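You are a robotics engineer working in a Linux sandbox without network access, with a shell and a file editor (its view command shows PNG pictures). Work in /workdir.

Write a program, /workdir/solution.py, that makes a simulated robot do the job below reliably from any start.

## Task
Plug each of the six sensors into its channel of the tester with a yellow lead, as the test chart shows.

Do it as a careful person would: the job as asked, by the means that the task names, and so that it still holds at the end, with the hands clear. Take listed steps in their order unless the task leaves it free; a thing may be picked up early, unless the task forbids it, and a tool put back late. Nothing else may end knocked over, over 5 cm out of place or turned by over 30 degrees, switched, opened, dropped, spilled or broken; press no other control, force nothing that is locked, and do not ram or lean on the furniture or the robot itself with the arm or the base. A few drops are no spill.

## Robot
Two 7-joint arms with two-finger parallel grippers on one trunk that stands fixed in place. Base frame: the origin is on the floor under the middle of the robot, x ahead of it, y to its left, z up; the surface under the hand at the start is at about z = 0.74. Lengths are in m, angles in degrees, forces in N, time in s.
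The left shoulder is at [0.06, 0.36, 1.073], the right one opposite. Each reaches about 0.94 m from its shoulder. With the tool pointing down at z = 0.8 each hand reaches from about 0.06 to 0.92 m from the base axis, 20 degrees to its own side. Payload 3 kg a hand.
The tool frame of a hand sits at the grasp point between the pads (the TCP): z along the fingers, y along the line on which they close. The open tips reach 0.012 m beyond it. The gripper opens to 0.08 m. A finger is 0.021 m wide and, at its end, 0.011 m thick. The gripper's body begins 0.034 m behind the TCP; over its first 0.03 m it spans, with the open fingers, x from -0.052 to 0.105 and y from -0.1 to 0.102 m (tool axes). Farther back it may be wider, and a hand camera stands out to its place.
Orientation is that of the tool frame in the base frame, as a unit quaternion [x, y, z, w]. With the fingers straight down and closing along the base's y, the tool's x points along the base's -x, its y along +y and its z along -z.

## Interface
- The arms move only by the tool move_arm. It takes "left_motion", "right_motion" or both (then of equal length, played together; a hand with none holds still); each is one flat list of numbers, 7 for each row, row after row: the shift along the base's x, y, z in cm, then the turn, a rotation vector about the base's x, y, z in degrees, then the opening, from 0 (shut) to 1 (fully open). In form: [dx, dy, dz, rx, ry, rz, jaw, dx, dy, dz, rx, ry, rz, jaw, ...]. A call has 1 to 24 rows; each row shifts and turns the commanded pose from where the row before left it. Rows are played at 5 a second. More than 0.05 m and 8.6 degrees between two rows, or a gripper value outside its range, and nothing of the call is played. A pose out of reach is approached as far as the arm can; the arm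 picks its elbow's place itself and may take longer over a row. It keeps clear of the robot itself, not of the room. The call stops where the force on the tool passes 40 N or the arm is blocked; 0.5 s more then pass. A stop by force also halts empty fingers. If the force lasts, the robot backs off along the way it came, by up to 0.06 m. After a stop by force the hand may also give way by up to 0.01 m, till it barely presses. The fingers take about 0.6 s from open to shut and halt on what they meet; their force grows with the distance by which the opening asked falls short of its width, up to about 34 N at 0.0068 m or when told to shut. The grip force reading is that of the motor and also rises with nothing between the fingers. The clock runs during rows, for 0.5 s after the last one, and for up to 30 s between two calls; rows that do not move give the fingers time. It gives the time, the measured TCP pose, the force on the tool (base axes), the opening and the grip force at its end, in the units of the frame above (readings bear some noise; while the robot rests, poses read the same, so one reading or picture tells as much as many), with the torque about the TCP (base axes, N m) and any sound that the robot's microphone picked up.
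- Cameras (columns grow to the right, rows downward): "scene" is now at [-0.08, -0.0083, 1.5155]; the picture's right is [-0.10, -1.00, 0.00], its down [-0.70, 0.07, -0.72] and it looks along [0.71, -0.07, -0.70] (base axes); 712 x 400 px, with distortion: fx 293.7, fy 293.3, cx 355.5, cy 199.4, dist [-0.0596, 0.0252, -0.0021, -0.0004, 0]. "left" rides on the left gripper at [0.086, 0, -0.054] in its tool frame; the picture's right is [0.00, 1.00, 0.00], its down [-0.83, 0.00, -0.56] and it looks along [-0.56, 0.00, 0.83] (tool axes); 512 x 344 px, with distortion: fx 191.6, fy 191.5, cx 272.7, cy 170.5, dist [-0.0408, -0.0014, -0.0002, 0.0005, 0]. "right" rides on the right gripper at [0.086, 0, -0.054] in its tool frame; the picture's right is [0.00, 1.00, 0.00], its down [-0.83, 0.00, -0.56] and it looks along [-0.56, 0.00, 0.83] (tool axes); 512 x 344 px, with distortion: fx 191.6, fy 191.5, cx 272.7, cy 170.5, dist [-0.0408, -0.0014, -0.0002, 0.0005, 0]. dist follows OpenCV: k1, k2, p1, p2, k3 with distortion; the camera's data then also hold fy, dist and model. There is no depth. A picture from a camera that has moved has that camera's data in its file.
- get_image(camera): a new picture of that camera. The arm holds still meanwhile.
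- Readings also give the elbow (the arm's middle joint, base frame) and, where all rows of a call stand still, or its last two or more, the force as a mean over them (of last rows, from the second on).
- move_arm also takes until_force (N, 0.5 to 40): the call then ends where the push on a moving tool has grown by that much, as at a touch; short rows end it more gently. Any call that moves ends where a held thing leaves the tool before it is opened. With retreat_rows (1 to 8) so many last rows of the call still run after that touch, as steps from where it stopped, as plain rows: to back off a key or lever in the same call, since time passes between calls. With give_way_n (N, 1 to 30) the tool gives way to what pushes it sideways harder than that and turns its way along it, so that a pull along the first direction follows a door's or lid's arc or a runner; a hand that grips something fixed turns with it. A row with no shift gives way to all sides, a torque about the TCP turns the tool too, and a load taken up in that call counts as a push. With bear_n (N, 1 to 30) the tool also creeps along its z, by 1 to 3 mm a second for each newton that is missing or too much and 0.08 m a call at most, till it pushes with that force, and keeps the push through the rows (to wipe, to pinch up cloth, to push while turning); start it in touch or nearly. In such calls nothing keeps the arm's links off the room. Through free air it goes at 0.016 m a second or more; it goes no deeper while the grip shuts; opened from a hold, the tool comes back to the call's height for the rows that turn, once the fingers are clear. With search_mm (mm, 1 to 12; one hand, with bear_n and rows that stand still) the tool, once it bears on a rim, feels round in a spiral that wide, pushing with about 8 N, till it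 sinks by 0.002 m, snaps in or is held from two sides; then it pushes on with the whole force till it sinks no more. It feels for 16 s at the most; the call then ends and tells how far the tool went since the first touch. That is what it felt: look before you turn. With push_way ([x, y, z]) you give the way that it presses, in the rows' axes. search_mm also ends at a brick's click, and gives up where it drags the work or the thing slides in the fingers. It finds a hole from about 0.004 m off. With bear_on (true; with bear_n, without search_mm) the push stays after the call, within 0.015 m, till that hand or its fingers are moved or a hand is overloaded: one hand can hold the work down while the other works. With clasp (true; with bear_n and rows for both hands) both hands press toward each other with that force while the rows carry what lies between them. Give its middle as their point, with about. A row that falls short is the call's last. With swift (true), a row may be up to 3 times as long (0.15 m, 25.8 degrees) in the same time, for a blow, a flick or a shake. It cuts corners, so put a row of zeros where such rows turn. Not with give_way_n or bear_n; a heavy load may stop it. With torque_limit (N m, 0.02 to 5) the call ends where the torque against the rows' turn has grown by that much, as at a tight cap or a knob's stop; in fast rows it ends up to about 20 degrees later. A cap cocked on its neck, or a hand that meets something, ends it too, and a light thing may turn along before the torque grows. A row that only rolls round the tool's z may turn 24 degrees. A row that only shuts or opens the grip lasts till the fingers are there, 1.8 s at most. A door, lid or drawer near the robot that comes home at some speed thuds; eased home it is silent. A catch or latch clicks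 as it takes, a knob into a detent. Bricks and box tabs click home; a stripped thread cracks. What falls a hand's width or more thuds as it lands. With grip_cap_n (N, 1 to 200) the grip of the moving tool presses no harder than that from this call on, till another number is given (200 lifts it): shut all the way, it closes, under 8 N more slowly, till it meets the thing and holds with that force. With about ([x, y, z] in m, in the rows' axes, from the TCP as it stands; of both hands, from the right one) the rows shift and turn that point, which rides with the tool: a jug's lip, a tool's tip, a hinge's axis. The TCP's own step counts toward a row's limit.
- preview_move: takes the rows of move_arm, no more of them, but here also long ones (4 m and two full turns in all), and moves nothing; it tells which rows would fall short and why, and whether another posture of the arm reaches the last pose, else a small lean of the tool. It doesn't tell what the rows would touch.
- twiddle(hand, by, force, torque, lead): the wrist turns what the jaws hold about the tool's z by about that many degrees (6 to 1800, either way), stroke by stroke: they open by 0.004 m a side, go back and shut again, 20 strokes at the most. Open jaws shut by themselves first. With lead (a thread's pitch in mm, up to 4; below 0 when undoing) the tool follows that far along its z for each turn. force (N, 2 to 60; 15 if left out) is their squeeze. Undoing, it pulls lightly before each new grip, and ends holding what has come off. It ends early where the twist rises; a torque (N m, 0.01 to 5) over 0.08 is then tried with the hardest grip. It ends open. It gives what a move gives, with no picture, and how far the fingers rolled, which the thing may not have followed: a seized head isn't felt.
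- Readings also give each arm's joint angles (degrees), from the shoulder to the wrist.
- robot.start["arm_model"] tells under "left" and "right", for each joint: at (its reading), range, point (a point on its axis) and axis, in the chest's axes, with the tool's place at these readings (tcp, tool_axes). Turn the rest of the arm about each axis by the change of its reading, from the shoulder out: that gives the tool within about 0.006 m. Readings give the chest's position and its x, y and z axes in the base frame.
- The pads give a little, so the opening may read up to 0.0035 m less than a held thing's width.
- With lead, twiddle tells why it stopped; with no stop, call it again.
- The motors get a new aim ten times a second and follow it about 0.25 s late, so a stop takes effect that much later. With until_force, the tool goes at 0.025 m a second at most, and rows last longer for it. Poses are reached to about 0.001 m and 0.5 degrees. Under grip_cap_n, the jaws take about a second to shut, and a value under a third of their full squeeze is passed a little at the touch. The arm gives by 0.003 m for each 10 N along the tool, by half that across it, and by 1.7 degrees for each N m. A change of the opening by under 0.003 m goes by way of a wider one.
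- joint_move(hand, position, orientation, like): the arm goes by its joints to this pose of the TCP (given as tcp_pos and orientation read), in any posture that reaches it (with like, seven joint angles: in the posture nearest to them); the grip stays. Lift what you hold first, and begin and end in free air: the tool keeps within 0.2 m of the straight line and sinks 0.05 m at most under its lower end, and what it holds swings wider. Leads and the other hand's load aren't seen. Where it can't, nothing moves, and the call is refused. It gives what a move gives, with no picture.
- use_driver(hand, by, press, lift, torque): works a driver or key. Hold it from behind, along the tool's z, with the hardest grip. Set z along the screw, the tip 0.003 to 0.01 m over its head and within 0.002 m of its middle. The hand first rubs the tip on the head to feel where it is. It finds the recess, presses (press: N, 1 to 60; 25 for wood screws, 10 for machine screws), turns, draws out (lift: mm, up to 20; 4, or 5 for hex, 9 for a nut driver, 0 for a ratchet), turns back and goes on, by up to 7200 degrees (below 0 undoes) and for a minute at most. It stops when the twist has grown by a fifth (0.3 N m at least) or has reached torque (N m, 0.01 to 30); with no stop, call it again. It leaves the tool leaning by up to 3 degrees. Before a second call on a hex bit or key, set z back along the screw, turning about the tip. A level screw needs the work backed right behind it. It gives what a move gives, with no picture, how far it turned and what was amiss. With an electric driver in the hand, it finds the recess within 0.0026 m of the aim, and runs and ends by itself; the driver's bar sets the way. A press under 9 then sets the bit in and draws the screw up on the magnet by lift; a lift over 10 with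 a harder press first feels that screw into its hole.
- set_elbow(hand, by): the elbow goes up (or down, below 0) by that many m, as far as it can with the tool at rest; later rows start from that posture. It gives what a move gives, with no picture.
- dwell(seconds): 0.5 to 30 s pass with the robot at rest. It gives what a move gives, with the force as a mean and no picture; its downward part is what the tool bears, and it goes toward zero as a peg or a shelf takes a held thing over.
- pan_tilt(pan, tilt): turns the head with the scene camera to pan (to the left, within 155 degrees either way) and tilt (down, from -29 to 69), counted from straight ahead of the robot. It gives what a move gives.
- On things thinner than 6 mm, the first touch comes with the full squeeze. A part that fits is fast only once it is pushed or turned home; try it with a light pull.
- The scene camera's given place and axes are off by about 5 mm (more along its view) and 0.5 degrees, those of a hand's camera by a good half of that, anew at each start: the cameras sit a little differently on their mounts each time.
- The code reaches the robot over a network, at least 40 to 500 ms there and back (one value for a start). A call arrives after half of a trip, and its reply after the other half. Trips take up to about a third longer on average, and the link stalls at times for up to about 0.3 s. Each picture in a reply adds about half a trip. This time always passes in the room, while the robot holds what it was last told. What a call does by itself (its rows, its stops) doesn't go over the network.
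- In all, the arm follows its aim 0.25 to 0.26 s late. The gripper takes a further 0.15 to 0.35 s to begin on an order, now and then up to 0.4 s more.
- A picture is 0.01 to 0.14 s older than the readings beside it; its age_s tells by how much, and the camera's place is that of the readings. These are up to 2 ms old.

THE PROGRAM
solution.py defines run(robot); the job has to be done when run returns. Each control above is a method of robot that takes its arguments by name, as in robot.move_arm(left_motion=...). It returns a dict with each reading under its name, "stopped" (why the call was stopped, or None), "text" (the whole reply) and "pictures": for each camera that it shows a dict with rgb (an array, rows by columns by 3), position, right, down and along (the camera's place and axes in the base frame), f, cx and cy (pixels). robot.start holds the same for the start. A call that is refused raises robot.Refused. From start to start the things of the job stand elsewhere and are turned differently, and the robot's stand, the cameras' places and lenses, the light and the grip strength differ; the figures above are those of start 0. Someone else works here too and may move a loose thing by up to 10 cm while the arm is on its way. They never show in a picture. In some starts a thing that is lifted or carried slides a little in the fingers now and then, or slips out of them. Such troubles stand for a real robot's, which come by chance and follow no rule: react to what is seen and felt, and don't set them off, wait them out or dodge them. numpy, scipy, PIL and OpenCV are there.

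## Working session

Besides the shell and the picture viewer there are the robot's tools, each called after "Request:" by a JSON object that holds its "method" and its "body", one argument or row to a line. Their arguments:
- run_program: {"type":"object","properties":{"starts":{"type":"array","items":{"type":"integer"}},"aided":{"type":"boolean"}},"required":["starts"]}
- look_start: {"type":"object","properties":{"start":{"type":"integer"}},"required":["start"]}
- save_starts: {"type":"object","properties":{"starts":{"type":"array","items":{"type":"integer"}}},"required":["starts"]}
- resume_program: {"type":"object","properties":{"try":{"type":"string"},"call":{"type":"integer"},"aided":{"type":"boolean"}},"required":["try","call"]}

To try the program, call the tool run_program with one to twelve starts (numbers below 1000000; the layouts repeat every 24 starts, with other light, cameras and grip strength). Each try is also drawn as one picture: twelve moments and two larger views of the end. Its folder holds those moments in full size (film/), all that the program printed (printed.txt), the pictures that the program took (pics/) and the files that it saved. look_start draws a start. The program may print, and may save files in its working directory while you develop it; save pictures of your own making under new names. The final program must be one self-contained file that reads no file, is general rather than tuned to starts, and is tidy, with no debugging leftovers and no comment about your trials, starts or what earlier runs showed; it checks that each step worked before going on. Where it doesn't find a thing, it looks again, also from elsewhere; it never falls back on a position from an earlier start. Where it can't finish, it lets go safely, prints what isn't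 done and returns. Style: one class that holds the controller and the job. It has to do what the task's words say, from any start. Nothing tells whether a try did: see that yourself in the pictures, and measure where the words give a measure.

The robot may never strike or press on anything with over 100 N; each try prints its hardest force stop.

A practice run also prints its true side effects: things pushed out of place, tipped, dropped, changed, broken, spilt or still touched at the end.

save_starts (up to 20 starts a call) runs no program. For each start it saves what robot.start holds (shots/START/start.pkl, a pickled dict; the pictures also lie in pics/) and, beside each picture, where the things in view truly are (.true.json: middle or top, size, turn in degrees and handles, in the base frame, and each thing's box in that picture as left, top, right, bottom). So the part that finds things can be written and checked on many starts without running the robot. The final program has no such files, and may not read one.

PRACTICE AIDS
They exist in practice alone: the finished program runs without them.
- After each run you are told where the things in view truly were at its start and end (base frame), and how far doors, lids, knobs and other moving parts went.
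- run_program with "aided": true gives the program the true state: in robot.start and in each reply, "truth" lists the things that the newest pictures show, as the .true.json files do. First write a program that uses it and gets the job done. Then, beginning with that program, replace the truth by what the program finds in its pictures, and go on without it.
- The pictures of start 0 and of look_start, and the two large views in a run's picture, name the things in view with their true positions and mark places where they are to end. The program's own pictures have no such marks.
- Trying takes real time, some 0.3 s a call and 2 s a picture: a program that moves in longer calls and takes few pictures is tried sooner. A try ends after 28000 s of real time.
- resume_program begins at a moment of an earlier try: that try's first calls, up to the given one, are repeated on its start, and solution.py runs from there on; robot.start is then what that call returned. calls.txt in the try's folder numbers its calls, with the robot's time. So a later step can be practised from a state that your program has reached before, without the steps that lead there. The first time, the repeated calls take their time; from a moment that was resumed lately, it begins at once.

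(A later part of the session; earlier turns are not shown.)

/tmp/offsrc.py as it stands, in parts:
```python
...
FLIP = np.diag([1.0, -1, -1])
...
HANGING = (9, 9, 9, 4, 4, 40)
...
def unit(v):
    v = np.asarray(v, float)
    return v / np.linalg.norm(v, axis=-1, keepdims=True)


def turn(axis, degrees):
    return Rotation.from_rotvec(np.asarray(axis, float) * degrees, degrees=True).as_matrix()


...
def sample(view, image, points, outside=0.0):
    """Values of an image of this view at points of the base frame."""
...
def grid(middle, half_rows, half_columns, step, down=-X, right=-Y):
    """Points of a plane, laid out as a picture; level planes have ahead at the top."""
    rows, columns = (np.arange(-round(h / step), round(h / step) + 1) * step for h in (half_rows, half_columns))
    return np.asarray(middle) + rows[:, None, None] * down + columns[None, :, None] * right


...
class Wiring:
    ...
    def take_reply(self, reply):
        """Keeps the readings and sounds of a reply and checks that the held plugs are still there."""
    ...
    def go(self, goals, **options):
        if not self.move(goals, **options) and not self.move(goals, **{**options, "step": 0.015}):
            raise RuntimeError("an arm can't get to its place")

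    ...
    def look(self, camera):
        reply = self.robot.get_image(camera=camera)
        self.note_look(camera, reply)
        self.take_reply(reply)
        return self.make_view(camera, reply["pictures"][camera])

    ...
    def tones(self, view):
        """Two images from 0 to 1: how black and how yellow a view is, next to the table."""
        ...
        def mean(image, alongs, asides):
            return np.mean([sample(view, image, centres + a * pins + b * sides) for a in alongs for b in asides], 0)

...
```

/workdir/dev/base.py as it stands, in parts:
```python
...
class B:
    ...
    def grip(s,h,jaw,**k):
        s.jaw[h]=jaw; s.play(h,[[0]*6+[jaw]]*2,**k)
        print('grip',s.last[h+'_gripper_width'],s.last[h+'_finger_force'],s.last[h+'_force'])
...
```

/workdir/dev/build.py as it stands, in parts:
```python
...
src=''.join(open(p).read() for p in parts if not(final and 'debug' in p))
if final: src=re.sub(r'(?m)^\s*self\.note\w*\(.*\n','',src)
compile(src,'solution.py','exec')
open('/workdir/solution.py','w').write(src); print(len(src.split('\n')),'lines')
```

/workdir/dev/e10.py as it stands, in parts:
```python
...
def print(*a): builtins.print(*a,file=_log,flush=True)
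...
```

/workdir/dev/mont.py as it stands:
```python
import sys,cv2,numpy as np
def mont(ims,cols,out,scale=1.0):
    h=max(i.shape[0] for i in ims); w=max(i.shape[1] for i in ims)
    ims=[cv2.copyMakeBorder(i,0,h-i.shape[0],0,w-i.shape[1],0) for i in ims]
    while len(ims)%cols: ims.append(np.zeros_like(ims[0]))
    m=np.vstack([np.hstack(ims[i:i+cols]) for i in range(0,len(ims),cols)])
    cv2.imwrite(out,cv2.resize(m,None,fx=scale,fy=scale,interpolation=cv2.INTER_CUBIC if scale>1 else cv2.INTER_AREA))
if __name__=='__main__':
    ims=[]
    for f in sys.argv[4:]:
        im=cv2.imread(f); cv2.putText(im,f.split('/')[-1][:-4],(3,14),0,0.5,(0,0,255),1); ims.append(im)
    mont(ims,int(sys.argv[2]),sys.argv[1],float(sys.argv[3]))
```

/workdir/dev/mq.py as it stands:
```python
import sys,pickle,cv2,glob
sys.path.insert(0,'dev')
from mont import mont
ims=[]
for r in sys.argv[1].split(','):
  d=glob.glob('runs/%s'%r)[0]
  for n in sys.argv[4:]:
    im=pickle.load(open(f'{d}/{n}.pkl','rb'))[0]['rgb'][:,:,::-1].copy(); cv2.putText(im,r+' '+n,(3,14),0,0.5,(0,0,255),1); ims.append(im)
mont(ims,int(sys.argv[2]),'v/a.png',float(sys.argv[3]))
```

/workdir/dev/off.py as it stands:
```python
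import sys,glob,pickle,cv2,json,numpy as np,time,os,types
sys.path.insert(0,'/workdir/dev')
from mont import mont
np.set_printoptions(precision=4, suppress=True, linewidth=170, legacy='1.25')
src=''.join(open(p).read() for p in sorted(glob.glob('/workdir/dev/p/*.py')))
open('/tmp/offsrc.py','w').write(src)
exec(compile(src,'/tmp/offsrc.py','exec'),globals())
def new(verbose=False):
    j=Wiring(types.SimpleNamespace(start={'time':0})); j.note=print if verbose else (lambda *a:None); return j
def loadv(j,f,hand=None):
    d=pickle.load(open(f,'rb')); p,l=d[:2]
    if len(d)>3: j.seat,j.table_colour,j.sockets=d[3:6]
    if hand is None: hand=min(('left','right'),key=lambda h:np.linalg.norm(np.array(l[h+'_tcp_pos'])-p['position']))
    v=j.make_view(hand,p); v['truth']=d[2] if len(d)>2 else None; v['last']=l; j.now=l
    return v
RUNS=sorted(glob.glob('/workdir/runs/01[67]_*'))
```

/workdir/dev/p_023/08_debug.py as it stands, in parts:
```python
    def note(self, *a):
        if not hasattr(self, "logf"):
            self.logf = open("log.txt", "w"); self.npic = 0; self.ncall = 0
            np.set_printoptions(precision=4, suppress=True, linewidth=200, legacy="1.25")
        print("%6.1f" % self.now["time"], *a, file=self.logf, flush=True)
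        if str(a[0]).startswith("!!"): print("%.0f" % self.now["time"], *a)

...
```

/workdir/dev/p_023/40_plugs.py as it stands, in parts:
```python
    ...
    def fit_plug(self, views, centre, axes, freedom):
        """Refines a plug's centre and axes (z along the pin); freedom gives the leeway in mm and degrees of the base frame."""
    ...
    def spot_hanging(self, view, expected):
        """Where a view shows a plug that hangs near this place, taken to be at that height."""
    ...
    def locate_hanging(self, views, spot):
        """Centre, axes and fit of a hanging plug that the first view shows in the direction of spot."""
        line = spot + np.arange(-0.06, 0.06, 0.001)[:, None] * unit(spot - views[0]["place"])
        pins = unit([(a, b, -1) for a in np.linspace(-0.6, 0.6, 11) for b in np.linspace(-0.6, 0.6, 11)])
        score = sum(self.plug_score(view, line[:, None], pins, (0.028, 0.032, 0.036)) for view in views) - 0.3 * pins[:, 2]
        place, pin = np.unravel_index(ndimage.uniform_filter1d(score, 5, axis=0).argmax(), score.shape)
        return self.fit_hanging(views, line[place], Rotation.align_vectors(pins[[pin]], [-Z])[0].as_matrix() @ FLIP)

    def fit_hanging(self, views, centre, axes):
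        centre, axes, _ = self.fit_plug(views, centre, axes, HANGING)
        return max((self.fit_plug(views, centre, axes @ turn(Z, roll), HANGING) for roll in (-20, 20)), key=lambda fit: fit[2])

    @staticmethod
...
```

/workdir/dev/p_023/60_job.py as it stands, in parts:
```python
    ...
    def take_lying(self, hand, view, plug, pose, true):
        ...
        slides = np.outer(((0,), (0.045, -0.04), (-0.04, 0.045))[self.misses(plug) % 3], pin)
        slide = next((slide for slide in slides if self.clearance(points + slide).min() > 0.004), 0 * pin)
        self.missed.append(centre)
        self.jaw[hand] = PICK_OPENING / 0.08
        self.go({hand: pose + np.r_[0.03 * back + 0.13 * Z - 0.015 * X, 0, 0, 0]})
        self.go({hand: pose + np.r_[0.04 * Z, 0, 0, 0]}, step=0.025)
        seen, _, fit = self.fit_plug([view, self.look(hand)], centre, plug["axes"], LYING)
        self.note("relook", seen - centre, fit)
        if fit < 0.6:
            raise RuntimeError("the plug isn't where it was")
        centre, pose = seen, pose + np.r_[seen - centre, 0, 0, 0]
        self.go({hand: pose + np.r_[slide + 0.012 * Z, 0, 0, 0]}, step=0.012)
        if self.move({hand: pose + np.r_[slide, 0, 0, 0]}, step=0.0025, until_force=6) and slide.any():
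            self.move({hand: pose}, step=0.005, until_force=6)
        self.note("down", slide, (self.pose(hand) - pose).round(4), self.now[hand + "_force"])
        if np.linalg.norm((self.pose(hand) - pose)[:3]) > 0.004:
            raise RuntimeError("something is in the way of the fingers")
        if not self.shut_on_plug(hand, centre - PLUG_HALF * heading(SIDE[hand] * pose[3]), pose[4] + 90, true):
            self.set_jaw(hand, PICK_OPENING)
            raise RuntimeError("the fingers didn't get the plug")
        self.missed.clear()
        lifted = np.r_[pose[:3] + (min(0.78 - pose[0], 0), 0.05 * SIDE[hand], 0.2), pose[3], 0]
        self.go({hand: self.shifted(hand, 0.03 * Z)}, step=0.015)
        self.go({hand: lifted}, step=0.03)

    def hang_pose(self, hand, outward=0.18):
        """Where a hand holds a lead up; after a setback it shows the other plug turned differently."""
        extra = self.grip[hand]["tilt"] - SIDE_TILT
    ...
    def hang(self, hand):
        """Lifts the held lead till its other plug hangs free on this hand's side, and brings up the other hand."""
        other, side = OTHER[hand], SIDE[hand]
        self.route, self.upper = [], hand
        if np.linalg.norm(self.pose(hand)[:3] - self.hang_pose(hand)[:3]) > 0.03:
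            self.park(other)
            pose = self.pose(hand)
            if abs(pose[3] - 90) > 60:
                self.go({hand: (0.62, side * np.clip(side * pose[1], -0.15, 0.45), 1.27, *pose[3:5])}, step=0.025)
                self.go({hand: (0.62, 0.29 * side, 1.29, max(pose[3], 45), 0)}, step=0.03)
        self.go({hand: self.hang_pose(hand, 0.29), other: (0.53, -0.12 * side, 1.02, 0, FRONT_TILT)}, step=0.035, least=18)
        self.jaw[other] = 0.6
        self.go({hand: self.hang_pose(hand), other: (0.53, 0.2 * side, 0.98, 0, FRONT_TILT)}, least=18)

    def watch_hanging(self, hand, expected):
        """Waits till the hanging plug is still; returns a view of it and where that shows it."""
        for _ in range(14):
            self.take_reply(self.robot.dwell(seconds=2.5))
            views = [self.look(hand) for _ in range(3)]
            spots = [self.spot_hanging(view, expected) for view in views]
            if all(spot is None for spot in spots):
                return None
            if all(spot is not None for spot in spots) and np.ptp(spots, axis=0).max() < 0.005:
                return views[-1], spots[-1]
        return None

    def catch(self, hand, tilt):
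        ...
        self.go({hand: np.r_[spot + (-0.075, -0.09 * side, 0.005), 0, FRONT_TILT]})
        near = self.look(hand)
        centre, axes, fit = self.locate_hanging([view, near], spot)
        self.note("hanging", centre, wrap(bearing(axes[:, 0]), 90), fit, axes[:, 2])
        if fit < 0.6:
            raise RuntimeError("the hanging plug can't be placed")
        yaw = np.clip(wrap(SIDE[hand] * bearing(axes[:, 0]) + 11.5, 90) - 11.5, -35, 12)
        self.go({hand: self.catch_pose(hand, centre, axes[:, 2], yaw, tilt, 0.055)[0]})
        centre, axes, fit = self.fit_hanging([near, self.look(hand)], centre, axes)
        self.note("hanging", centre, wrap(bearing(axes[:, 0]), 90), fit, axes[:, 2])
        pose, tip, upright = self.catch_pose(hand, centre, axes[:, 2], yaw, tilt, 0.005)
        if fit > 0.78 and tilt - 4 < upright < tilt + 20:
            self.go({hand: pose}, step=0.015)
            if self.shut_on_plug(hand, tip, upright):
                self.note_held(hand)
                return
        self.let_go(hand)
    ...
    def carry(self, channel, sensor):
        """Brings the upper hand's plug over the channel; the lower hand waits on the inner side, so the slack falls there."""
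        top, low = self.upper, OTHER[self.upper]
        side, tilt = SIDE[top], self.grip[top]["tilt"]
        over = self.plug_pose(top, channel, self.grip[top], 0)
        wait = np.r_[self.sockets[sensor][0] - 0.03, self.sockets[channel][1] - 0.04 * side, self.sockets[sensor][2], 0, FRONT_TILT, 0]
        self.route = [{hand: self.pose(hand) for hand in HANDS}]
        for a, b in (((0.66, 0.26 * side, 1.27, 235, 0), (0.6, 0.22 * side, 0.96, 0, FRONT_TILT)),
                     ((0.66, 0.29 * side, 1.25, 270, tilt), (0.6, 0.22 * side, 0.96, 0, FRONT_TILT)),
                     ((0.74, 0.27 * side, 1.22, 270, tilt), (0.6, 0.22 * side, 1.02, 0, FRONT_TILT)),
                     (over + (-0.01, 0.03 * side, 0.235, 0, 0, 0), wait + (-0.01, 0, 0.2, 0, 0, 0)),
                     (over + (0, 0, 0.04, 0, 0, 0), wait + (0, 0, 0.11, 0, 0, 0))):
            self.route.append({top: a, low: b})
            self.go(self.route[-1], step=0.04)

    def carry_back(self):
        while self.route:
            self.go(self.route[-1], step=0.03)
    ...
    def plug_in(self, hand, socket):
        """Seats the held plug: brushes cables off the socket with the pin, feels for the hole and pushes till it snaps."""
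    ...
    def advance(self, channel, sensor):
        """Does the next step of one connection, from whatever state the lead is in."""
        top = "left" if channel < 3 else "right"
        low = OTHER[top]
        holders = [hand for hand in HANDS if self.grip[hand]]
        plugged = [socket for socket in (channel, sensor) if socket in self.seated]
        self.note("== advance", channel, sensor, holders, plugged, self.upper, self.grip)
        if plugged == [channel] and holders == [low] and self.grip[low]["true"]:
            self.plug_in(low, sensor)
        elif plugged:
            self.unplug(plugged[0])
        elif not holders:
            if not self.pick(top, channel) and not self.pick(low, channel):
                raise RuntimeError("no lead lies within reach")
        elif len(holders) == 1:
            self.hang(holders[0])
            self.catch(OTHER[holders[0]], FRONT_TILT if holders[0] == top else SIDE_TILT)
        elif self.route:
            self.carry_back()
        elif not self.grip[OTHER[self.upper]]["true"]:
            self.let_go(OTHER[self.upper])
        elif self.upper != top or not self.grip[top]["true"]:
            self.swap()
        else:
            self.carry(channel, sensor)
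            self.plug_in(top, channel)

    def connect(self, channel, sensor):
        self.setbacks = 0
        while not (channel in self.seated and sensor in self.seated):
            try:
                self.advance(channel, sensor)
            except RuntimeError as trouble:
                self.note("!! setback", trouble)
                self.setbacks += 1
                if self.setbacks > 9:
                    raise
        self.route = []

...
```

```bash
cd /workdir; grep -n "dwell" runs/022_start2019/calls.txt | head -3 | cut -c1-150; sed -n 40,48p runs/022_start2019/calls.txt | cut -c1-100; cat > solution.py <<'EOF'
import numpy as np
def run(robot):
    for k in range(24):
        r=robot.get_image(camera="left")
        T=[t for t in r["truth"] if t["name"]=="test plug" and 0.88<t["centre"][2]<1.1]
        d=robot.dwell(seconds=0.5)
        print(d["time"],[t["centre"] for t in T], d["right_tcp_pos"])
EOF
```

```text
37:37 79.9 s dwell
90:90 185.3 s dwell
143:143 294.8 s dwell
40 80.2 s get_image
41 81.6 s move_arm
42 81.6 s get_image
43 85.5 s move_arm
44 85.6 s get_image
45 90.4 s move_arm
46 91.7 s move_arm
47 92.5 s move_arm
48 92.6 s get_image
```

Request:
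{"method": "resume_program", "body": {
  "try": "022_start2019",
  "call": 36,
  "aided": true
}}

```text
start 2019: the program ran to its end; ended at 104 s after 48 calls; force stops 0; side effects: tw lead b is still touched; picture: runs/025_start2019/film.png
truly, at the start (base frame, m): test lead middle [0.662, 0.319, 0.744]; test plug middle [0.616, 0.203, 0.747], turned -35.0 degrees; test plug middle [0.663, 0.206, 0.747], turned 68.0 degrees; test lead middle [0.716, 0.323, 0.744]; test plug middle [0.7, 0.205, 0.747], turned -177.0 degrees; test plug middle [0.746, 0.208, 0.747], turned 174.0 degrees; test lead middle [0.854, 0.339, 0.743]; test plug middle [0.826, 0.223, 0.747], turned 94.0 degrees; test plug middle [0.874, 0.221, 0.747], turned 74.0 degrees; test lead middle [0.78, -0.443, 0.744]; test plug middle [0.725, -0.329, 0.747], turned 70.0 degrees; test plug middle [0.779, -0.331, 0.747], turned -72.0 degrees; test lead middle [0.675, -0.368, 0.743]; test plug middle [0.673, -0.249, 0.747], turned -93.0 degrees; test plug middle [0.72, -0.258, 0.747], turned -115.0 degrees; test lead middle [0.818, -0.36, 0.743]
truly, at the end (base frame, m): test lead middle [0.662, 0.319, 0.744]; test plug middle [0.616, 0.203, 0.747], turned -35.0 degrees; test plug middle [0.663, 0.206, 0.747], turned 68.0 degrees; test lead middle [0.716, 0.323, 0.744]; test plug middle [0.7, 0.205, 0.747], turned -177.0 degrees; test plug middle [0.746, 0.208, 0.747], turned 174.0 degrees; test lead middle [0.854, 0.339, 0.743]; test plug middle [0.826, 0.223, 0.747], turned 94.0 degrees; test plug middle [0.874, 0.221, 0.747], turned 74.0 degrees; test lead middle [0.78, -0.443, 0.744]; test plug middle [0.725, -0.329, 0.747], turned 70.0 degrees; test plug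 middle [0.779, -0.331, 0.747], turned -72.0 degrees; test lead middle [0.663, -0.246, 1.15]; test plug middle [0.65, -0.25, 0.941], turned 74.0 degrees; test plug middle [0.659, -0.179, 1.297], turned -90.0 degrees; test lead middle [0.818, -0.36, 0.743]
77.8 [[0.652, -0.288, 0.946]] [0.6593, -0.1799, 1.3094]
78.9 [[0.651, -0.27, 0.943]] [0.6593, -0.1799, 1.3094]
80.1 [[0.65, -0.259, 0.942]] [0.6593, -0.1799, 1.3094]
81.2 [[0.65, -0.254, 0.941]] [0.6593, -0.1799, 1.3094]
82.4 [[0.65, -0.25, 0.941]] [0.6593, -0.1799, 1.3094]
83.5 [[0.65, -0.25, 0.941]] [0.6593, -0.1799, 1.3094]
84.7 [[0.65, -0.25, 0.941]] [0.6593, -0.1799, 1.3094]
85.8 [[0.65, -0.25, 0.941]] [0.6593, -0.1799, 1.3094]
87.0 [[0.65, -0.25, 0.941]] [0.6593, -0.1799, 1.3094]
88.1 [[0.65, -0.25, 0.941]] [0.6593, -0.1799, 1.3094]
89.3 [[0.65, -0.25, 0.941]] [0.6593, -0.1799, 1.3094]
90.4 [[0.65, -0.25, 0.941]] [0.6593, -0.1799, 1.3094]
91.6 [[0.65, -0.25, 0.941]] [0.6593, -0.1799, 1.3094]
92.7 [[0.65, -0.25, 0.941]] [0.6593, -0.1799, 1.3094]
93.9 [[0.65, -0.25, 0.941]] [0.6593, -0.1799, 1.3094]
95.0 [[0.65, -0.25, 0.941]] [0.6593, -0.1799, 1.3094]
96.2 [[0.65, -0.25, 0.941]] [0.6593, -0.1799, 1.3094]
97.3 [[0.65, -0.25, 0.941]] [0.6593, -0.1799, 1.3094]
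98.5 [[0.65, -0.25, 0.941]] [0.6593, -0.1799, 1.3094]
99.7 [[0.65, -0.25, 0.941]] [0.6593, -0.1799, 1.3094]
100.8 [[0.65, -0.25, 0.941]] [0.6593, -0.1799, 1.3094]
102.0 [[0.65, -0.25, 0.941]] [0.6593, -0.1799, 1.3094]
103.1 [[0.65, -0.25, 0.941]] [0.6593, -0.1799, 1.3094]
104.3 [[0.65, -0.25, 0.941]] [0.6593, -0.1799, 1.3094]
```

```bash
cd /workdir; grep -n "pic \|plans\|setback" runs/023_start3007/log.txt | sed -n 18,40p | cut -c1-220; python3 dev/mq.py '023_start3007' 3 1 p017 p018 p027 p028 p029 p034
```

```text
56:  92.8   pic 16 left []
86: 165.1   pic 17 left []
87: 165.1 plans [(14.9, array([0.7228, 0.1596]), 0.99, array([114., -31.,   0.]), True), (15.4, array([0.6624, 0.2167]), 0.96, array([ 96., -31.,   0.]), True), (16.3, array([0.8148, 0.2046]), 1.0, array([ 91., -31.,   0
91: 172.5   pic 18 left []
102: 195.6   pic 19 right []
103: 195.6   pic 20 right []
104: 195.6   pic 21 right []
108: 199.7   pic 22 right []
109: 199.7   pic 23 right []
110: 199.7   pic 24 right []
114: 203.8   pic 25 right []
115: 203.8   pic 26 right []
116: 203.8   pic 27 right []
121: 206.2   pic 28 right []
124: 211.0   pic 29 right []
127: 217.2 !! setback the hanging plug wasn't caught
131: 228.9   pic 30 right []
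132: 228.9   pic 31 right []
133: 228.9   pic 32 right []
138: 231.1   pic 33 right []
141: 235.2   pic 34 right []
205: 379.2 !! setback a plug doesn't go in
227: 439.7   pic 35 right []
```

View /workdir/v/a.png

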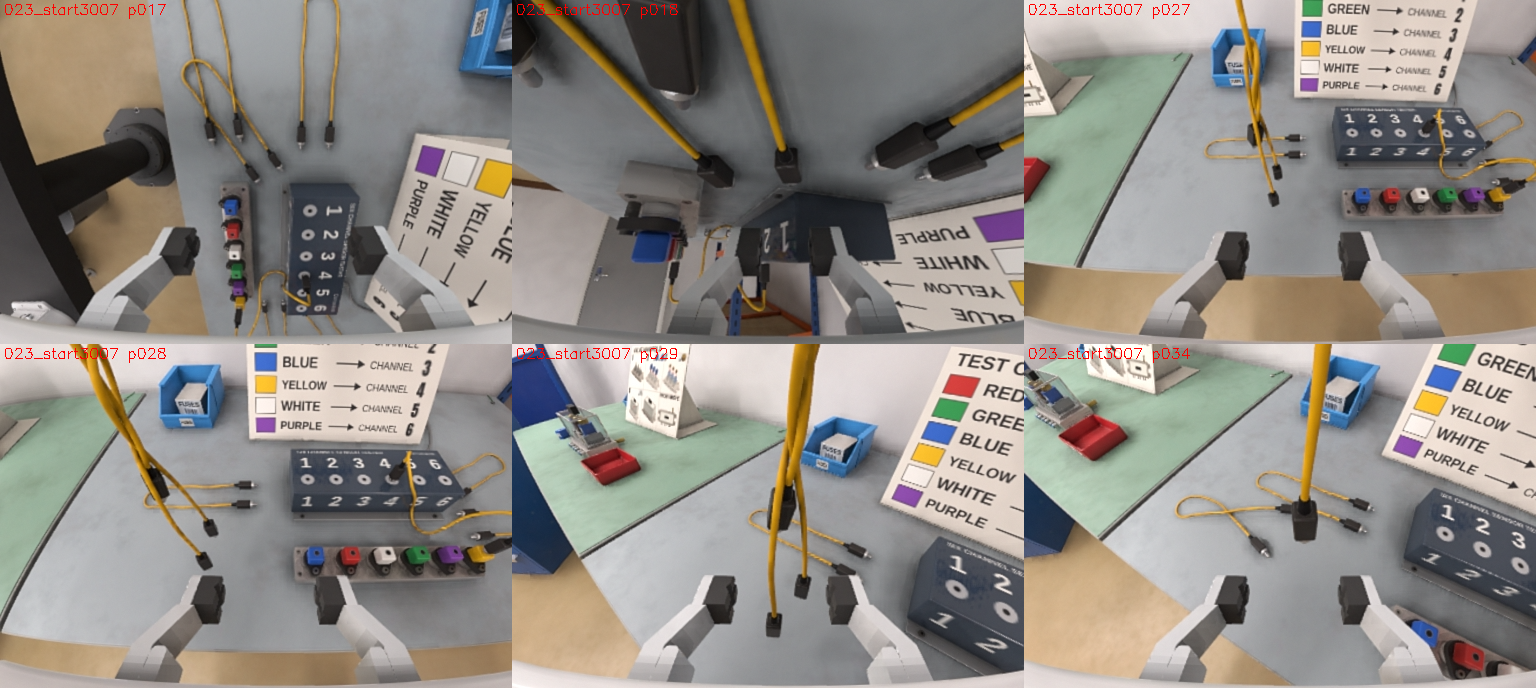

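```bash
cd /workdir/dev; cat > t22.py <<'EOF'
from off import *
import re
def strand(self, view, centre, pin):
    aside = unit(np.cross(Z, centre - view["place"]))
    band = sample(view, self.tones(view)[1], grid(centre - 0.055 * pin, 0.02, 0.025, 0.0005, pin, aside))
    return np.percentile(band.sum(1), 30) * 0.0005
W=[]
for d in sorted(glob.glob('/workdir/runs/02[0-3]_*')):
    last=None; n=0
    for l in open(d+'/log.txt'):
        m=re.search(r'pic (\d+) (\w+)',l)
        if m: last=(int(m[1]),m[2])
        m=re.search(r' hanging \[(.*?)\] \S+ (\S+)(?: \[(.*?)\])?',l)
        if m:
            c=np.array(m[1].split(),float); pin=np.array(m[3].split(),float) if m[3] else -Z
            j=new(); v=loadv(j,f'{d}/p{last[0]:03d}.pkl',last[1])
            w=strand(j,v,c,pin)*1000; W.append(w)
            if w>6.5 or w<3: print(d[-13:],last,round(w,1),m[2][:4])
print(len(W),np.percentile(W,[0,1,5,50,95,99,100]))
EOF
OMP_NUM_THREADS=1 timeout 500 python3 t22.py
```

```text
021_start2027 (44, 'left') 0.0 0.10
021_start2027 (49, 'left') 0.0 0.08
021_start2027 (54, 'left') 0.0 0.08
021_start2027 (64, 'left') 0.0 0.08
021_start2027 (72, 'left') 0.9 0.08
021_start2027 (77, 'left') 1.3 0.08
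021_start2027 (81, 'left') 6.9 0.70
021_start2027 (82, 'left') 0.0 0.15
021_start2027 (87, 'left') 0.0 0.08
021_start2030 (33, 'left') 0.0 0.75
021_start2041 (35, 'left') 6.6 0.96
022_start2019 (15, 'left') 6.9 0.92
022_start2019 (55, 'left') 6.6 0.92
022_start2030 (73, 'left') 6.6 0.94
022_start2036 (35, 'left') 6.7 0.92
023_start3004 (29, 'left') 6.5 0.94
023_start3007 (28, 'right') 7.5 0.63
023_start3007 (29, 'right') 7.6 0.73
023_start3009 (29, 'left') 6.6 0.93
023_start3011 (58, 'left') 6.7 0.92
552 [0.     0.     3.8875 4.1636 6.311  6.6578 7.5869]
```

```bash
cd /workdir/dev; cat > t22.py <<'EOF'
from off import *
import re
def strand(self, view, centre):
    aside = unit(np.cross(Z, centre - view["place"]))
    face = sample(view, self.tones(view)[1], grid(centre - 0.025 * Z, 0.045, 0.035, 0.0005, -Z, aside))
    thick = ndimage.binary_opening(face > 0.6, np.ones((9, 5)))
    return thick.any(1).mean()
W=[]
for d in sorted(glob.glob('/workdir/runs/02[0-3]_*')):
    last=None; n=0
    for l in open(d+'/log.txt'):
        m=re.search(r'pic (\d+) (\w+)',l)
        if m: last=(int(m[1]),m[2])
        m=re.search(r' hanging \[(.*?)\] \S+ (\S+)(?: \[(.*?)\])?',l)
        if m and float(m[2])>0.5:
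            c=np.array(m[1].split(),float); pin=np.array(m[3].split(),float) if m[3] else -Z
            j=new(); v=loadv(j,f'{d}/p{last[0]:03d}.pkl',last[1])
            w=strand(j,v,c); W.append(w)
            if w>0.25: print(d[-13:],last,round(w,2),m[2][:4])
print(len(W),np.percentile(W,[0,1,5,50,95,99,100]))
EOF
OMP_NUM_THREADS=1 timeout 500 python3 t22.py
```

```text
020_start2018 (34, 'right') 0.41 0.95
020_start2021 (25, 'right') 0.34 0.96
020_start2021 (26, 'right') 0.4 0.95
020_start2022 (31, 'right') 0.28 0.96
021_start2026 (15, 'left') 0.33 0.96
021_start2028 (26, 'right') 0.61 0.93
021_start2028 (46, 'right') 0.28 0.94
021_start2031 (26, 'right') 0.28 0.95
021_start2044 (26, 'right') 0.26 0.95
021_start2047 (16, 'left') 0.28 0.94
022_start2025 (16, 'left') 0.32 0.92
022_start2025 (36, 'left') 0.3 0.94
022_start2026 (27, 'left') 0.35 0.94
022_start2026 (28, 'left') 0.27 0.95
022_start2028 (26, 'right') 0.49 0.93
022_start2037 (15, 'left') 0.51 0.95
022_start2037 (16, 'left') 0.49 0.95
022_start2038 (16, 'left') 0.27 0.94
023_start3002 (16, 'left') 0.32 0.95
023_start3002 (28, 'right') 0.41 0.94
023_start3003 (23, 'right') 0.27 0.95
023_start3003 (37, 'right') 0.28 0.95
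023_start3004 (23, 'right') 0.29 0.95
023_start3005 (22, 'right') 0.34 0.90
023_start3007 (28, 'right') 1.0 0.63
023_start3007 (29, 'right') 1.0 0.73
023_start3009 (16, 'left') 0.35 0.94
023_start3010 (15, 'left') 0.39 0.93
543 [0.     0.     0.     0.     0.2586 0.4537 1.    ]
```

```bash
cd /workdir/dev; python3 - <<'EOF'
import re
def sub(f,a,b):
    s=open(f).read(); assert s.count(a)==1,(f,a,s.count(a)); open(f,'w').write(s.replace(a,b))
P='p/40_plugs.py'; J='p/60_job.py'
sub(P,'''        return self.fit_hanging(views, line[place], Rotation.align_vectors(pins[[pin]], [-Z])[0].as_matrix() @ FLIP)

    def fit_hanging(self, views, centre, axes):
        centre, axes, _ = self.fit_plug(views, centre, axes, HANGING)
        return max((self.fit_plug(views, centre, axes @ turn(Z, roll), HANGING) for roll in (-20, 20)), key=lambda fit: fit[2])
''','''        axes = Rotation.align_vectors(pins[[pin]], [-Z])[0].as_matrix() @ FLIP
        centre, axes, _ = self.fit_plug(views, line[place], axes, HANGING)
        fits = [self.fit_plug(views, centre, axes @ turn(Z, roll), HANGING) for roll in (-20, 20)]
        return max(fits, key=lambda fit: fit[2])

    def cable_passes(self, view, centre):
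        """Whether a cable runs on down past a hanging plug."""
        aside = unit(np.cross(Z, centre - view["place"]))
        face = sample(view, self.tones(view)[1], grid(centre - 0.025 * Z, 0.045, 0.035, 0.0005, -Z, aside))
        return ndimage.binary_opening(face > 0.6, np.ones((9, 5))).any(1).mean() > 0.85
''')
sub(J,'''        for _ in range(14):
            self.take_reply(self.robot.dwell(seconds=2.5))
            views = [self.look(hand) for _ in range(3)]
            spots = [self.spot_hanging(view, expected) for view in views]
            if all(spot is None for spot in spots):
                return None
            if all(spot is not None for spot in spots) and np.ptp(spots, axis=0).max() < 0.005:
                return views[-1], spots[-1]
        return None
''','''        spots = []
        for seconds in (5, *(1.5, 1.9, 2.3) * 7):
            self.take_reply(self.robot.dwell(seconds=seconds))
            view = self.look(hand)
            spots = [*spots[-2:], self.spot_hanging(view, expected)]
            found = [spot for spot in spots if spot is not None]
            if len(spots) == 3 and not found:
                break
            if len(found) == 3 and np.ptp(found, axis=0).max() < 0.005:
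                return view, found[-1]
        return None
''')
sub(J,'''        if fit < 0.6:
            raise RuntimeError("the hanging plug can't be placed")
''','''        if self.setbacks < 4 and self.cable_passes(near, centre):
            raise RuntimeError("a second lead has come up with the held one")
        if fit < 0.6:
            raise RuntimeError("the hanging plug can't be placed")
''')
sub(J,"self.fit_hanging([near, self.look(hand)], centre, axes)","self.locate_hanging([near, self.look(hand)], centre)")
sub(J,'''        self.go({hand: lifted}, step=0.03)
''','''        self.go({hand: lifted}, step=0.03)
        self.note_fault("lifted", hand)
        self.note_fault("untrue", hand)
''')
sub(J,'''        self.jaw[other] = 0.6
''','''        self.note_fault("hung", hand)
        self.jaw[other] = 0.6
''')
sub(J,'''            self.go(self.route[-1], step=0.04)
''','''            self.go(self.route[-1], step=0.04)
            self.note_fault("top%d" % len(self.route), top)
            self.note_fault("low%d" % len(self.route), low)
''')
sub(J,'''            self.plug_in(low, sensor)
''','''            self.note_fault("after", low)
            self.plug_in(low, sensor)
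''')
sub(J,'''        self.setbacks = 0
        while not''','''        self.setbacks = 0
        self.note_connect()
        while not''')
open('p/08_debug.py','a').write('''
    FAULTS = []

    def note_connect(self):
        self.nconn = getattr(self, "nconn", -1) + 1
        key = int(abs(self.robot.start["left_tcp_pos"][0] * 1e4 + 0.5)) + int(abs(self.robot.start["right_tcp_pos"][1] * 1e4))
        self.fault = self.FAULTS[(key + self.nconn) % len(self.FAULTS)] if self.FAULTS and self.nconn < 6 else None

    def note_fault(self, tag, hand):
        if tag != self.fault: return
        self.fault = None
        self.note("!! FAULT", self.nconn, tag, hand)
        if tag == "untrue":
            self.grip[hand]["true"] = False; return
        self.robot.move_arm(**{hand + "_motion": [0, 0, 0, 0, 0, 0, 0.5] * 6})
        self.take_reply(self.robot.move_arm(**{hand + "_motion": [0.0] * 7 * 6}))
''')
s=open('build.py').read()
s=s.replace("compile(src","for a in sys.argv[1:]:\n    if a.startswith('F='): src=src.replace('FAULTS = []','FAULTS = %r'%[x or None for x in a[2:].split(',')])\ncompile(src")
open('build.py','w').write(s)
EOF
python3 build.py F=untrue,,top3,,after,,low4,,top5,,lifted,,hung,,low6,; grep -n "FAULTS =" ../solution.py
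```

```text
1114 lines
271:    FAULTS = ['untrue', None, 'top3', None, 'after', None, 'low4', None, 'top5', None, 'lifted', None, 'hung', None, 'low6', None]
```

Request:
{"method": "run_program", "body": {
  "starts": [2040,2042,2043,2045,2046,2048],
  "aided": true
}}

```text
start 2040: the program ran to its end; ended at 282 s after 148 calls; force stops 0; side effects: tw lead a is still touched; picture: runs/026_start2040/film.png
truly, at the start (base frame, m): test lead middle [0.631, 0.305, 0.745]; test plug middle [0.576, 0.197, 0.747], turned -12.0 degrees; test plug middle [0.623, 0.188, 0.747], turned 3.0 degrees; test lead middle [0.691, 0.323, 0.743]; test plug middle [0.705, 0.205, 0.747], turned 115.0 degrees; test plug middle [0.748, 0.218, 0.747], turned 81.0 degrees; test lead middle [0.838, 0.327, 0.743]; test plug middle [0.813, 0.21, 0.747], turned 96.0 degrees; test plug middle [0.861, 0.209, 0.747], turned 76.0 degrees; test lead middle [0.556, -0.323, 0.743]; test plug middle [0.569, -0.205, 0.747], turned -56.0 degrees; test plug middle [0.615, -0.22, 0.747], turned -95.0 degrees; test lead middle [0.739, -0.351, 0.743]; test plug middle [0.721, -0.233, 0.747], turned -87.0 degrees; test plug middle [0.769, -0.235, 0.747], turned -106.0 degrees; test lead middle [0.818, -0.364, 0.743]
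truly, at the end (base frame, m): test lead middle [0.635, 0.198, 0.975]; test plug middle [0.617, 0.184, 1.089], turned -90.0 degrees; test plug middle [0.648, 0.214, 0.774], turned -13.0 degrees; test lead middle [0.691, 0.322, 0.743]; test plug middle [0.706, 0.204, 0.747], turned 68.0 degrees; test plug middle [0.748, 0.218, 0.747], turned 98.0 degrees; test lead middle [0.838, 0.327, 0.743]; test plug middle [0.813, 0.21, 0.747], turned 96.0 degrees; test plug middle [0.861, 0.209, 0.747], turned 76.0 degrees; test lead middle [0.719, -0.098, 0.813]; test plug middle [0.651, -0.15, 0.817], turned 90.0 degrees; test plug middle [0.78, -0.054, 0.817], turned 92.0 degrees; test lead middle [0.739, -0.351, 0.743]; test plug middle [0.721, -0.233, 0.747], turned -87.0 degrees; test plug middle [0.769, -0.235, 0.747], turned -106.0 degrees; test lead middle [0.818, -0.364, 0.743]
231 !! FAULT 1 top3 left
235 !! setback a plug slipped out of the left hand
249 !! setback an arm can't get to its place
251 !! setback an arm can't get to its place
253 !! setback an arm can't get to its place
255 !! setback an arm can't get to its place
257 !! setback an arm can't get to its place
259 !! setback an arm can't get to its place
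261 !! setback an arm can't get to its place
263 !! setback an arm can't get to its place
265 !! setback an arm can't get to its place
Stopped: an arm can't get to its place
While clearing the hands: an arm can't get to its place
While clearing the hands: an arm can't get to its place
While clearing the hands: an arm can't get to its place
Not connected, counted from the left: sensors 1 2 3 4 5

start 2042: the program ran to its end; ended at 927 s after 433 calls; force stops 0; side effects: none; picture: runs/026_start2042/film.png
truly, at the start (base frame, m): test lead middle [0.569, 0.279, 0.743]; test plug middle [0.564, 0.159, 0.747], turned 105.0 degrees; test plug middle [0.611, 0.167, 0.747], turned 85.0 degrees; test lead middle [0.757, 0.339, 0.744]; test plug middle [0.69, 0.238, 0.747], turned 78.0 degrees; test plug middle [0.736, 0.223, 0.747], turned 68.0 degrees; test lead middle [0.781, 0.317, 0.744]; test plug middle [0.811, 0.198, 0.747], turned 9.0 degrees; test plug middle [0.855, 0.227, 0.747], turned 41.0 degrees; test lead middle [0.646, -0.394, 0.743]; test plug middle [0.592, -0.287, 0.747], turned -67.0 degrees; test plug middle [0.638, -0.274, 0.747], turned -90.0 degrees; test lead middle [0.72, -0.363, 0.743]; test plug middle [0.697, -0.241, 0.747], turned -62.0 degrees; test plug middle [0.746, -0.252, 0.747], turned -109.0 degrees; test lead middle [0.801, -0.381, 0.743]
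truly, at the end (base frame, m): test lead middle [0.716, 0.037, 0.815]; test plug middle [0.65, 0.09, 0.817], turned -90.0 degrees; test plug middle [0.78, -0.006, 0.817], turned -92.0 degrees; test lead middle [0.719, -0.02, 0.815]; test plug middle [0.65, -0.054, 0.817], turned -90.0 degrees; test plug middle [0.78, 0.043, 0.817], turned -91.0 degrees; test lead middle [0.729, 0.001, 0.884]; test plug middle [0.78, 0.09, 0.817], turned -92.0 degrees; test plug middle [0.65, 0.042, 0.817], turned -90.0 degrees; test lead middle [0.691, -0.175, 0.848]; test plug middle [0.78, -0.15, 0.817], turned -179.0 degrees; test plug middle [0.649, -0.102, 0.817], turned 0.0 degrees; test lead middle [0.719, -0.098, 0.812]; test plug middle [0.651, -0.15, 0.818], turned 90.0 degrees; test plug middle [0.78, -0.054, 0.817], turned 92.0 degrees; test lead middle [0.713, -0.038, 0.811]
74 !! FAULT 0 hung right
79 !! setback a plug slipped out of the right hand
384 !! FAULT 2 low6 left
389 !! setback a plug slipped out of the left hand
647 !! FAULT 4 untrue right
All six sensors are connected.

start 2043: the program ran to its end; ended at 1155 s after 533 calls; force stops 0; side effects: none; picture: runs/026_start2043/film.png
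truly, at the start (base frame, m): test lead middle [0.662, 0.319, 0.744]; test plug middle [0.616, 0.203, 0.747], turned -35.0 degrees; test plug middle [0.663, 0.206, 0.747], turned 68.0 degrees; test lead middle [0.716, 0.323, 0.744]; test plug middle [0.7, 0.205, 0.747], turned -177.0 degrees; test plug middle [0.746, 0.208, 0.747], turned 174.0 degrees; test lead middle [0.854, 0.339, 0.743]; test plug middle [0.826, 0.223, 0.747], turned 94.0 degrees; test plug middle [0.874, 0.221, 0.747], turned 74.0 degrees; test lead middle [0.78, -0.443, 0.744]; test plug middle [0.725, -0.329, 0.747], turned 70.0 degrees; test plug middle [0.779, -0.331, 0.747], turned -72.0 degrees; test lead middle [0.675, -0.368, 0.743]; test plug middle [0.673, -0.249, 0.747], turned -93.0 degrees; test plug middle [0.72, -0.258, 0.747], turned -115.0 degrees; test lead middle [0.818, -0.36, 0.743]
truly, at the end (base frame, m): test lead middle [0.743, -0.061, 0.885]; test plug middle [0.65, -0.054, 0.817], turned 89.0 degrees; test plug middle [0.78, 0.041, 0.818], turned 90.0 degrees; test lead middle [0.719, 0.038, 0.813]; test plug middle [0.65, 0.09, 0.817], turned -91.0 degrees; test plug middle [0.78, -0.006, 0.817], turned -92.0 degrees; test lead middle [0.751, 0.393, 0.758]; test plug middle [0.644, 0.362, 0.747], turned -66.0 degrees; test plug middle [0.652, 0.336, 0.749], turned -32.0 degrees; test lead middle [0.727, -0.356, 0.745]; test plug middle [0.68, -0.356, 0.747], turned -95.0 degrees; test plug middle [0.709, -0.303, 0.748], turned -23.0 degrees; test lead middle [0.719, -0.1, 0.813]; test plug middle [0.65, -0.151, 0.818], turned 91.0 degrees; test plug middle [0.78, -0.054, 0.817], turned 91.0 degrees; test lead middle [0.718, -0.038, 0.816]
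181 !! FAULT 1 lifted left
186 !! setback a plug slipped out of the left hand
209 !! setback the fingers didn't get the plug
469 !! FAULT 3 hung left
474 !! setback a plug slipped out of the left hand
778 !! setback a plug doesn't go in
856 !! setback the hanging plug wasn't caught
889 !! setback the hanging plug wasn't caught
920 !! setback the hanging plug wasn't caught
952 !! setback the hanging plug wasn't caught
985 !! setback the hanging plug wasn't caught
1016 !! setback the hanging plug wasn't caught
1048 !! setback the hanging plug wasn't caught
1080 !! setback the hanging plug wasn't caught
1111 !! setback the hanging plug wasn't caught
Stopped: the hanging plug wasn't caught
Not connected, counted from the left: sensors 2 5

start 2045: the program ran to its end; ended at 1339 s after 570 calls; force stops 1, the hardest at 45 N; side effects: none; picture: runs/026_start2045/film.png
truly, at the start (base frame, m): test lead middle [0.625, 0.288, 0.743]; test plug middle [0.599, 0.171, 0.747], turned 95.0 degrees; test plug middle [0.647, 0.17, 0.747], turned 75.0 degrees; test lead middle [0.729, 0.291, 0.744]; test plug middle [0.689, 0.179, 0.747], turned 166.0 degrees; test plug middle [0.736, 0.171, 0.747], turned 159.0 degrees; test lead middle [0.784, 0.313, 0.744]; test plug middle [0.818, 0.198, 0.747], turned 127.0 degrees; test plug middle [0.86, 0.221, 0.747], turned 138.0 degrees; test lead middle [0.612, -0.381, 0.743]; test plug middle [0.599, -0.262, 0.747], turned -89.0 degrees; test plug middle [0.647, -0.267, 0.747], turned -108.0 degrees; test lead middle [0.781, -0.341, 0.743]; test plug middle [0.701, -0.252, 0.747], turned -54.0 degrees; test plug middle [0.743, -0.227, 0.747], turned -73.0 degrees; test lead middle [0.889, -0.359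, 0.743]
truly, at the end (base frame, m): test lead middle [0.724, -0.03, 0.835]; test plug middle [0.78, 0.043, 0.818], turned 0.0 degrees; test plug middle [0.651, -0.053, 0.818], turned -91.0 degrees; test lead middle [0.701, 0.018, 0.825]; test plug middle [0.65, 0.09, 0.817], turned -91.0 degrees; test plug middle [0.78, -0.007, 0.818], turned -92.0 degrees; test lead middle [0.698, 0.102, 0.887]; test plug middle [0.78, 0.09, 0.817], turned 89.0 degrees; test plug middle [0.651, 0.042, 0.818], turned 89.0 degrees; test lead middle [0.719, -0.097, 0.812]; test plug middle [0.651, -0.15, 0.817], turned 90.0 degrees; test plug middle [0.78, -0.055, 0.818], turned 90.0 degrees; test lead middle [0.719, -0.04, 0.814]; test plug middle [0.651, -0.006, 0.818], turned 90.0 degrees; test plug middle [0.78, -0.102, 0.817], turned 91.0 degrees; test lead middle [0.732, -0.063, 0.886]
194 !! FAULT 1 hung left
199 !! setback a plug slipped out of the left hand
459 !! setback the plug isn't where it was
482 !! setback the plug isn't where it was
573 !! FAULT 3 low6 right
822 !! setback a plug doesn't go in
1107 !! setback something is in the way of the fingers
1129 !! setback something is in the way of the fingers
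1163 !! FAULT 5 untrue left
All six sensors are connected.

start 2046: the program ran to its end; ended at 1284 s after 578 calls; force stops 0; side effects: none; picture: runs/026_start2046/film.png
truly, at the start (base frame, m): test lead middle [0.602, 0.345, 0.743]; test plug middle [0.585, 0.226, 0.747], turned 100.0 degrees; test plug middle [0.633, 0.229, 0.747], turned 79.0 degrees; test lead middle [0.762, 0.313, 0.744]; test plug middle [0.681, 0.225, 0.747], turned 140.0 degrees; test plug middle [0.722, 0.2, 0.747], turned 177.0 degrees; test lead middle [0.788, 0.322, 0.746]; test plug middle [0.766, 0.198, 0.747], turned 88.0 degrees; test plug middle [0.812, 0.213, 0.747], turned 111.0 degrees; test lead middle [0.571, -0.4, 0.743]; test plug middle [0.61, -0.287, 0.747], turned -97.0 degrees; test plug middle [0.651, -0.311, 0.747], turned -126.0 degrees; test lead middle [0.689, -0.343, 0.743]; test plug middle [0.698, -0.224, 0.747], turned -100.0 degrees; test plug middle [0.744, -0.237, 0.747], turned -119.0 degrees; test lead middle [0.835, -0.395, 0.743]
truly, at the end (base frame, m): test lead middle [0.698, 0.026, 0.823]; test plug middle [0.65, 0.09, 0.817], turned -91.0 degrees; test plug middle [0.78, -0.007, 0.818], turned -92.0 degrees; test lead middle [0.777, 0.045, 0.824]; test plug middle [0.727, 0.011, 0.757], turned 142.0 degrees; test plug middle [0.779, 0.113, 0.81], turned -124.0 degrees; test lead middle [0.739, -0.008, 0.844]; test plug middle [0.78, 0.043, 0.818], turned -89.0 degrees; test plug middle [0.651, -0.054, 0.817], turned 180.0 degrees; test lead middle [0.718, -0.1, 0.812]; test plug middle [0.65, -0.15, 0.817], turned 90.0 degrees; test plug middle [0.78, -0.054, 0.817], turned 91.0 degrees; test lead middle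 [0.716, -0.038, 0.816]; test plug middle [0.649, -0.006, 0.818], turned 90.0 degrees; test plug middle [0.78, -0.102, 0.817], turned 91.0 degrees; test lead middle [0.718, -0.104, 0.814]
245 !! FAULT 1 low6 right
249 !! setback a plug slipped out of the right hand
520 !! FAULT 3 untrue left
601 !! setback a second lead has come up with the held one
626 !! setback a second lead has come up with the held one
650 !! setback a second lead has come up with the held one
674 !! setback a second lead has come up with the held one
710 !! setback the hanging plug wasn't caught
745 !! setback the hanging plug wasn't caught
1041 !! setback no lead lies within reach
1068 !! setback no lead lies within reach
1094 !! setback no lead lies within reach
1121 !! setback no lead lies within reach
1148 !! setback no lead lies within reach
1177 !! setback no lead lies within reach
1204 !! setback no lead lies within reach
1230 !! setback no lead lies within reach
1254 !! setback no lead lies within reach
1279 !! setback no lead lies within reach
Stopped: no lead lies within reach
Not connected, counted from the left: sensors 2

start 2048: the program ran to its end; ended at 579 s after 282 calls; force stops 0; side effects: tw lead a is still touched; picture: runs/026_start2048/film.png
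truly, at the start (base frame, m): test lead middle [0.566, 0.335, 0.743]; test plug middle [0.585, 0.217, 0.747], turned 90.0 degrees; test plug middle [0.63, 0.234, 0.747], turned 85.0 degrees; test lead middle [0.782, 0.289, 0.743]; test plug middle [0.708, 0.195, 0.747], turned 69.0 degrees; test plug middle [0.751, 0.174, 0.747], turned 49.0 degrees; test lead middle [0.866, 0.335, 0.743]; test plug middle [0.835, 0.219, 0.747], turned 93.0 degrees; test plug middle [0.883, 0.216, 0.747], turned 73.0 degrees; test lead middle [0.603, -0.37, 0.743]; test plug middle [0.576, -0.253, 0.747], turned -82.0 degrees; test plug middle [0.624, -0.252, 0.747], turned -101.0 degrees; test lead middle [0.753, -0.34, 0.743]; test plug middle [0.682, -0.25, 0.747], turned -50.0 degrees; test plug middle [0.72, -0.221, 0.747], turned 97.0 degrees; test lead middle [0.842, -0.384, 0.743]
truly, at the end (base frame, m): test lead middle [0.736, 0.075, 0.84]; test plug middle [0.65, 0.09, 0.817], turned -90.0 degrees; test plug middle [0.78, -0.006, 0.818], turned -1.0 degrees; test lead middle [0.632, 0.204, 0.973]; test plug middle [0.612, 0.187, 1.088], turned -91.0 degrees; test plug middle [0.647, 0.22, 0.77], turned 2.0 degrees; test lead middle [0.866, 0.335, 0.743]; test plug middle [0.835, 0.219, 0.747], turned 93.0 degrees; test plug middle [0.883, 0.216, 0.747], turned 73.0 degrees; test lead middle [0.718, -0.098, 0.812]; test plug middle [0.65, -0.15, 0.817], turned 90.0 degrees; test plug middle [0.78, -0.054, 0.817], turned 90.0 degrees; test lead middle [0.718, -0.037, 0.815]; test plug middle [0.65, -0.006, 0.817], turned 90.0 degrees; test plug middle [0.78, -0.101, 0.817], turned 90.0 degrees; test lead middle [0.842, -0.384, 0.743]
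185 !! FAULT 1 untrue left
528 !! FAULT 3 top3 left
532 !! setback a plug slipped out of the left hand
546 !! setback an arm can't get to its place
548 !! setback an arm can't get to its place
550 !! setback an arm can't get to its place
555 !! setback an arm can't get to its place
556 !! setback an arm can't get to its place
558 !! setback an arm can't get to its place
560 !! setback an arm can't get to its place
562 !! setback an arm can't get to its place
564 !! setback an arm can't get to its place
Stopped: an arm can't get to its place
While clearing the hands: an arm can't get to its place
While clearing the hands: an arm can't get to its place
While clearing the hands: an arm can't get to its place
Not connected, counted from the left: sensors 2 4 5
```

```bash
cd /workdir; awk '$1>=228 && $1<=252' runs/026_start2040/log.txt | cut -c1-330
```

```text
 230.7    moved {'l': [0.66, 0.29, 1.25, 270.031, 59.038, -0.11], 'r': [0.6, 0.22, 0.96, -0.38, 66.077, 0.163]} [[-0.0, -0.0, -0.0], [0.0, 0.0, -0.0]] [[-12, 9, 2, 93, 57, 93, 75], [35, 44, 26, 87, -104, 58, -61]]
 230.7 !! FAULT 1 top3 left
 235.3 !! setback a plug slipped out of the left hand
 235.3 == advance 2 6 ['right'] [] left {'left': None, 'right': {'tip': array([-0.0232,  0.    ,  0.0157]), 'tilt': 66.10190849596813, 'true': True}}
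 245.3    moved {'l': [0.55, 0.351, 1.1, 89.749, 14.22, -0.05]} [[-0.0, 1.0, 0.0]] [[-5, -11, 10, 126, -14, 66, -79]]
 247.9   >> right hand out of reach, approached as far as the arm can: row 10 (row 10: the arm would meet the other arm; short by 0.015 m and 0.0 degrees)
 247.9    moved {'r': [0.608, 0.19, 1.084, -0.111, 67.981, -3.115]} [[-12.0, 40.0, -186.0]] [[30, 31, 29, 92, -98, 58, -72]]
 248.9   >> right hand out of reach, approached as far as the arm can: row 2 (row 2: the arm would meet the other arm; short by 0.003 m and 0.0 degrees)
 248.9    moved {'r': [0.608, 0.19, 1.086, -0.197, 68.297, -3.181]} [[-12.0, 40.0, -184.0]] [[30, 31, 29, 92, -98, 58, -72]]
 248.9 !! setback an arm can't get to its place
 248.9 == advance 2 6 ['right'] [] right {'left': None, 'right': {'tip': array([-0.0232,  0.    ,  0.0157]), 'tilt': 66.10190849596813, 'true': True}}
 249.9   >> right hand out of reach, approached as far as the arm can: row 2 (row 2: the arm would meet the other arm; short by 0.008 m and 0.0 degrees)
 249.9    moved {'r': [0.608, 0.19, 1.086, -0.197, 68.297, -3.181]} [[-12.0, 40.0, -184.0]] [[30, 31, 29, 92, -98, 58, -72]]
 250.9   >> right hand out of reach, approached as far as the arm can: row 2 (row 2: the arm would meet the other arm; short by 0.003 m and 0.0 degrees)
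 250.9    moved {'r': [0.608, 0.19, 1.086, -0.197, 68.297, -3.181]} [[-12.0, 40.0, -184.0]] [[30, 31, 29, 92, -98, 58, -72]]
 250.9 !! setback an arm can't get to its place
 250.9 == advance 2 6 ['right'] [] right {'left': None, 'right': {'tip': array([-0.0232,  0.    ,  0.0157]), 'tilt': 66.10190849596813, 'true': True}}
 251.9   >> right hand out of reach, approached as far as the arm can: row 2 (row 2: the arm would meet the other arm; short by 0.008 m and 0.0 degrees)
 251.9    moved {'r': [0.608, 0.19, 1.086, -0.197, 68.297, -3.181]} [[-12.0, 40.0, -184.0]] [[30, 31, 29, 92, -98, 58, -72]]
```

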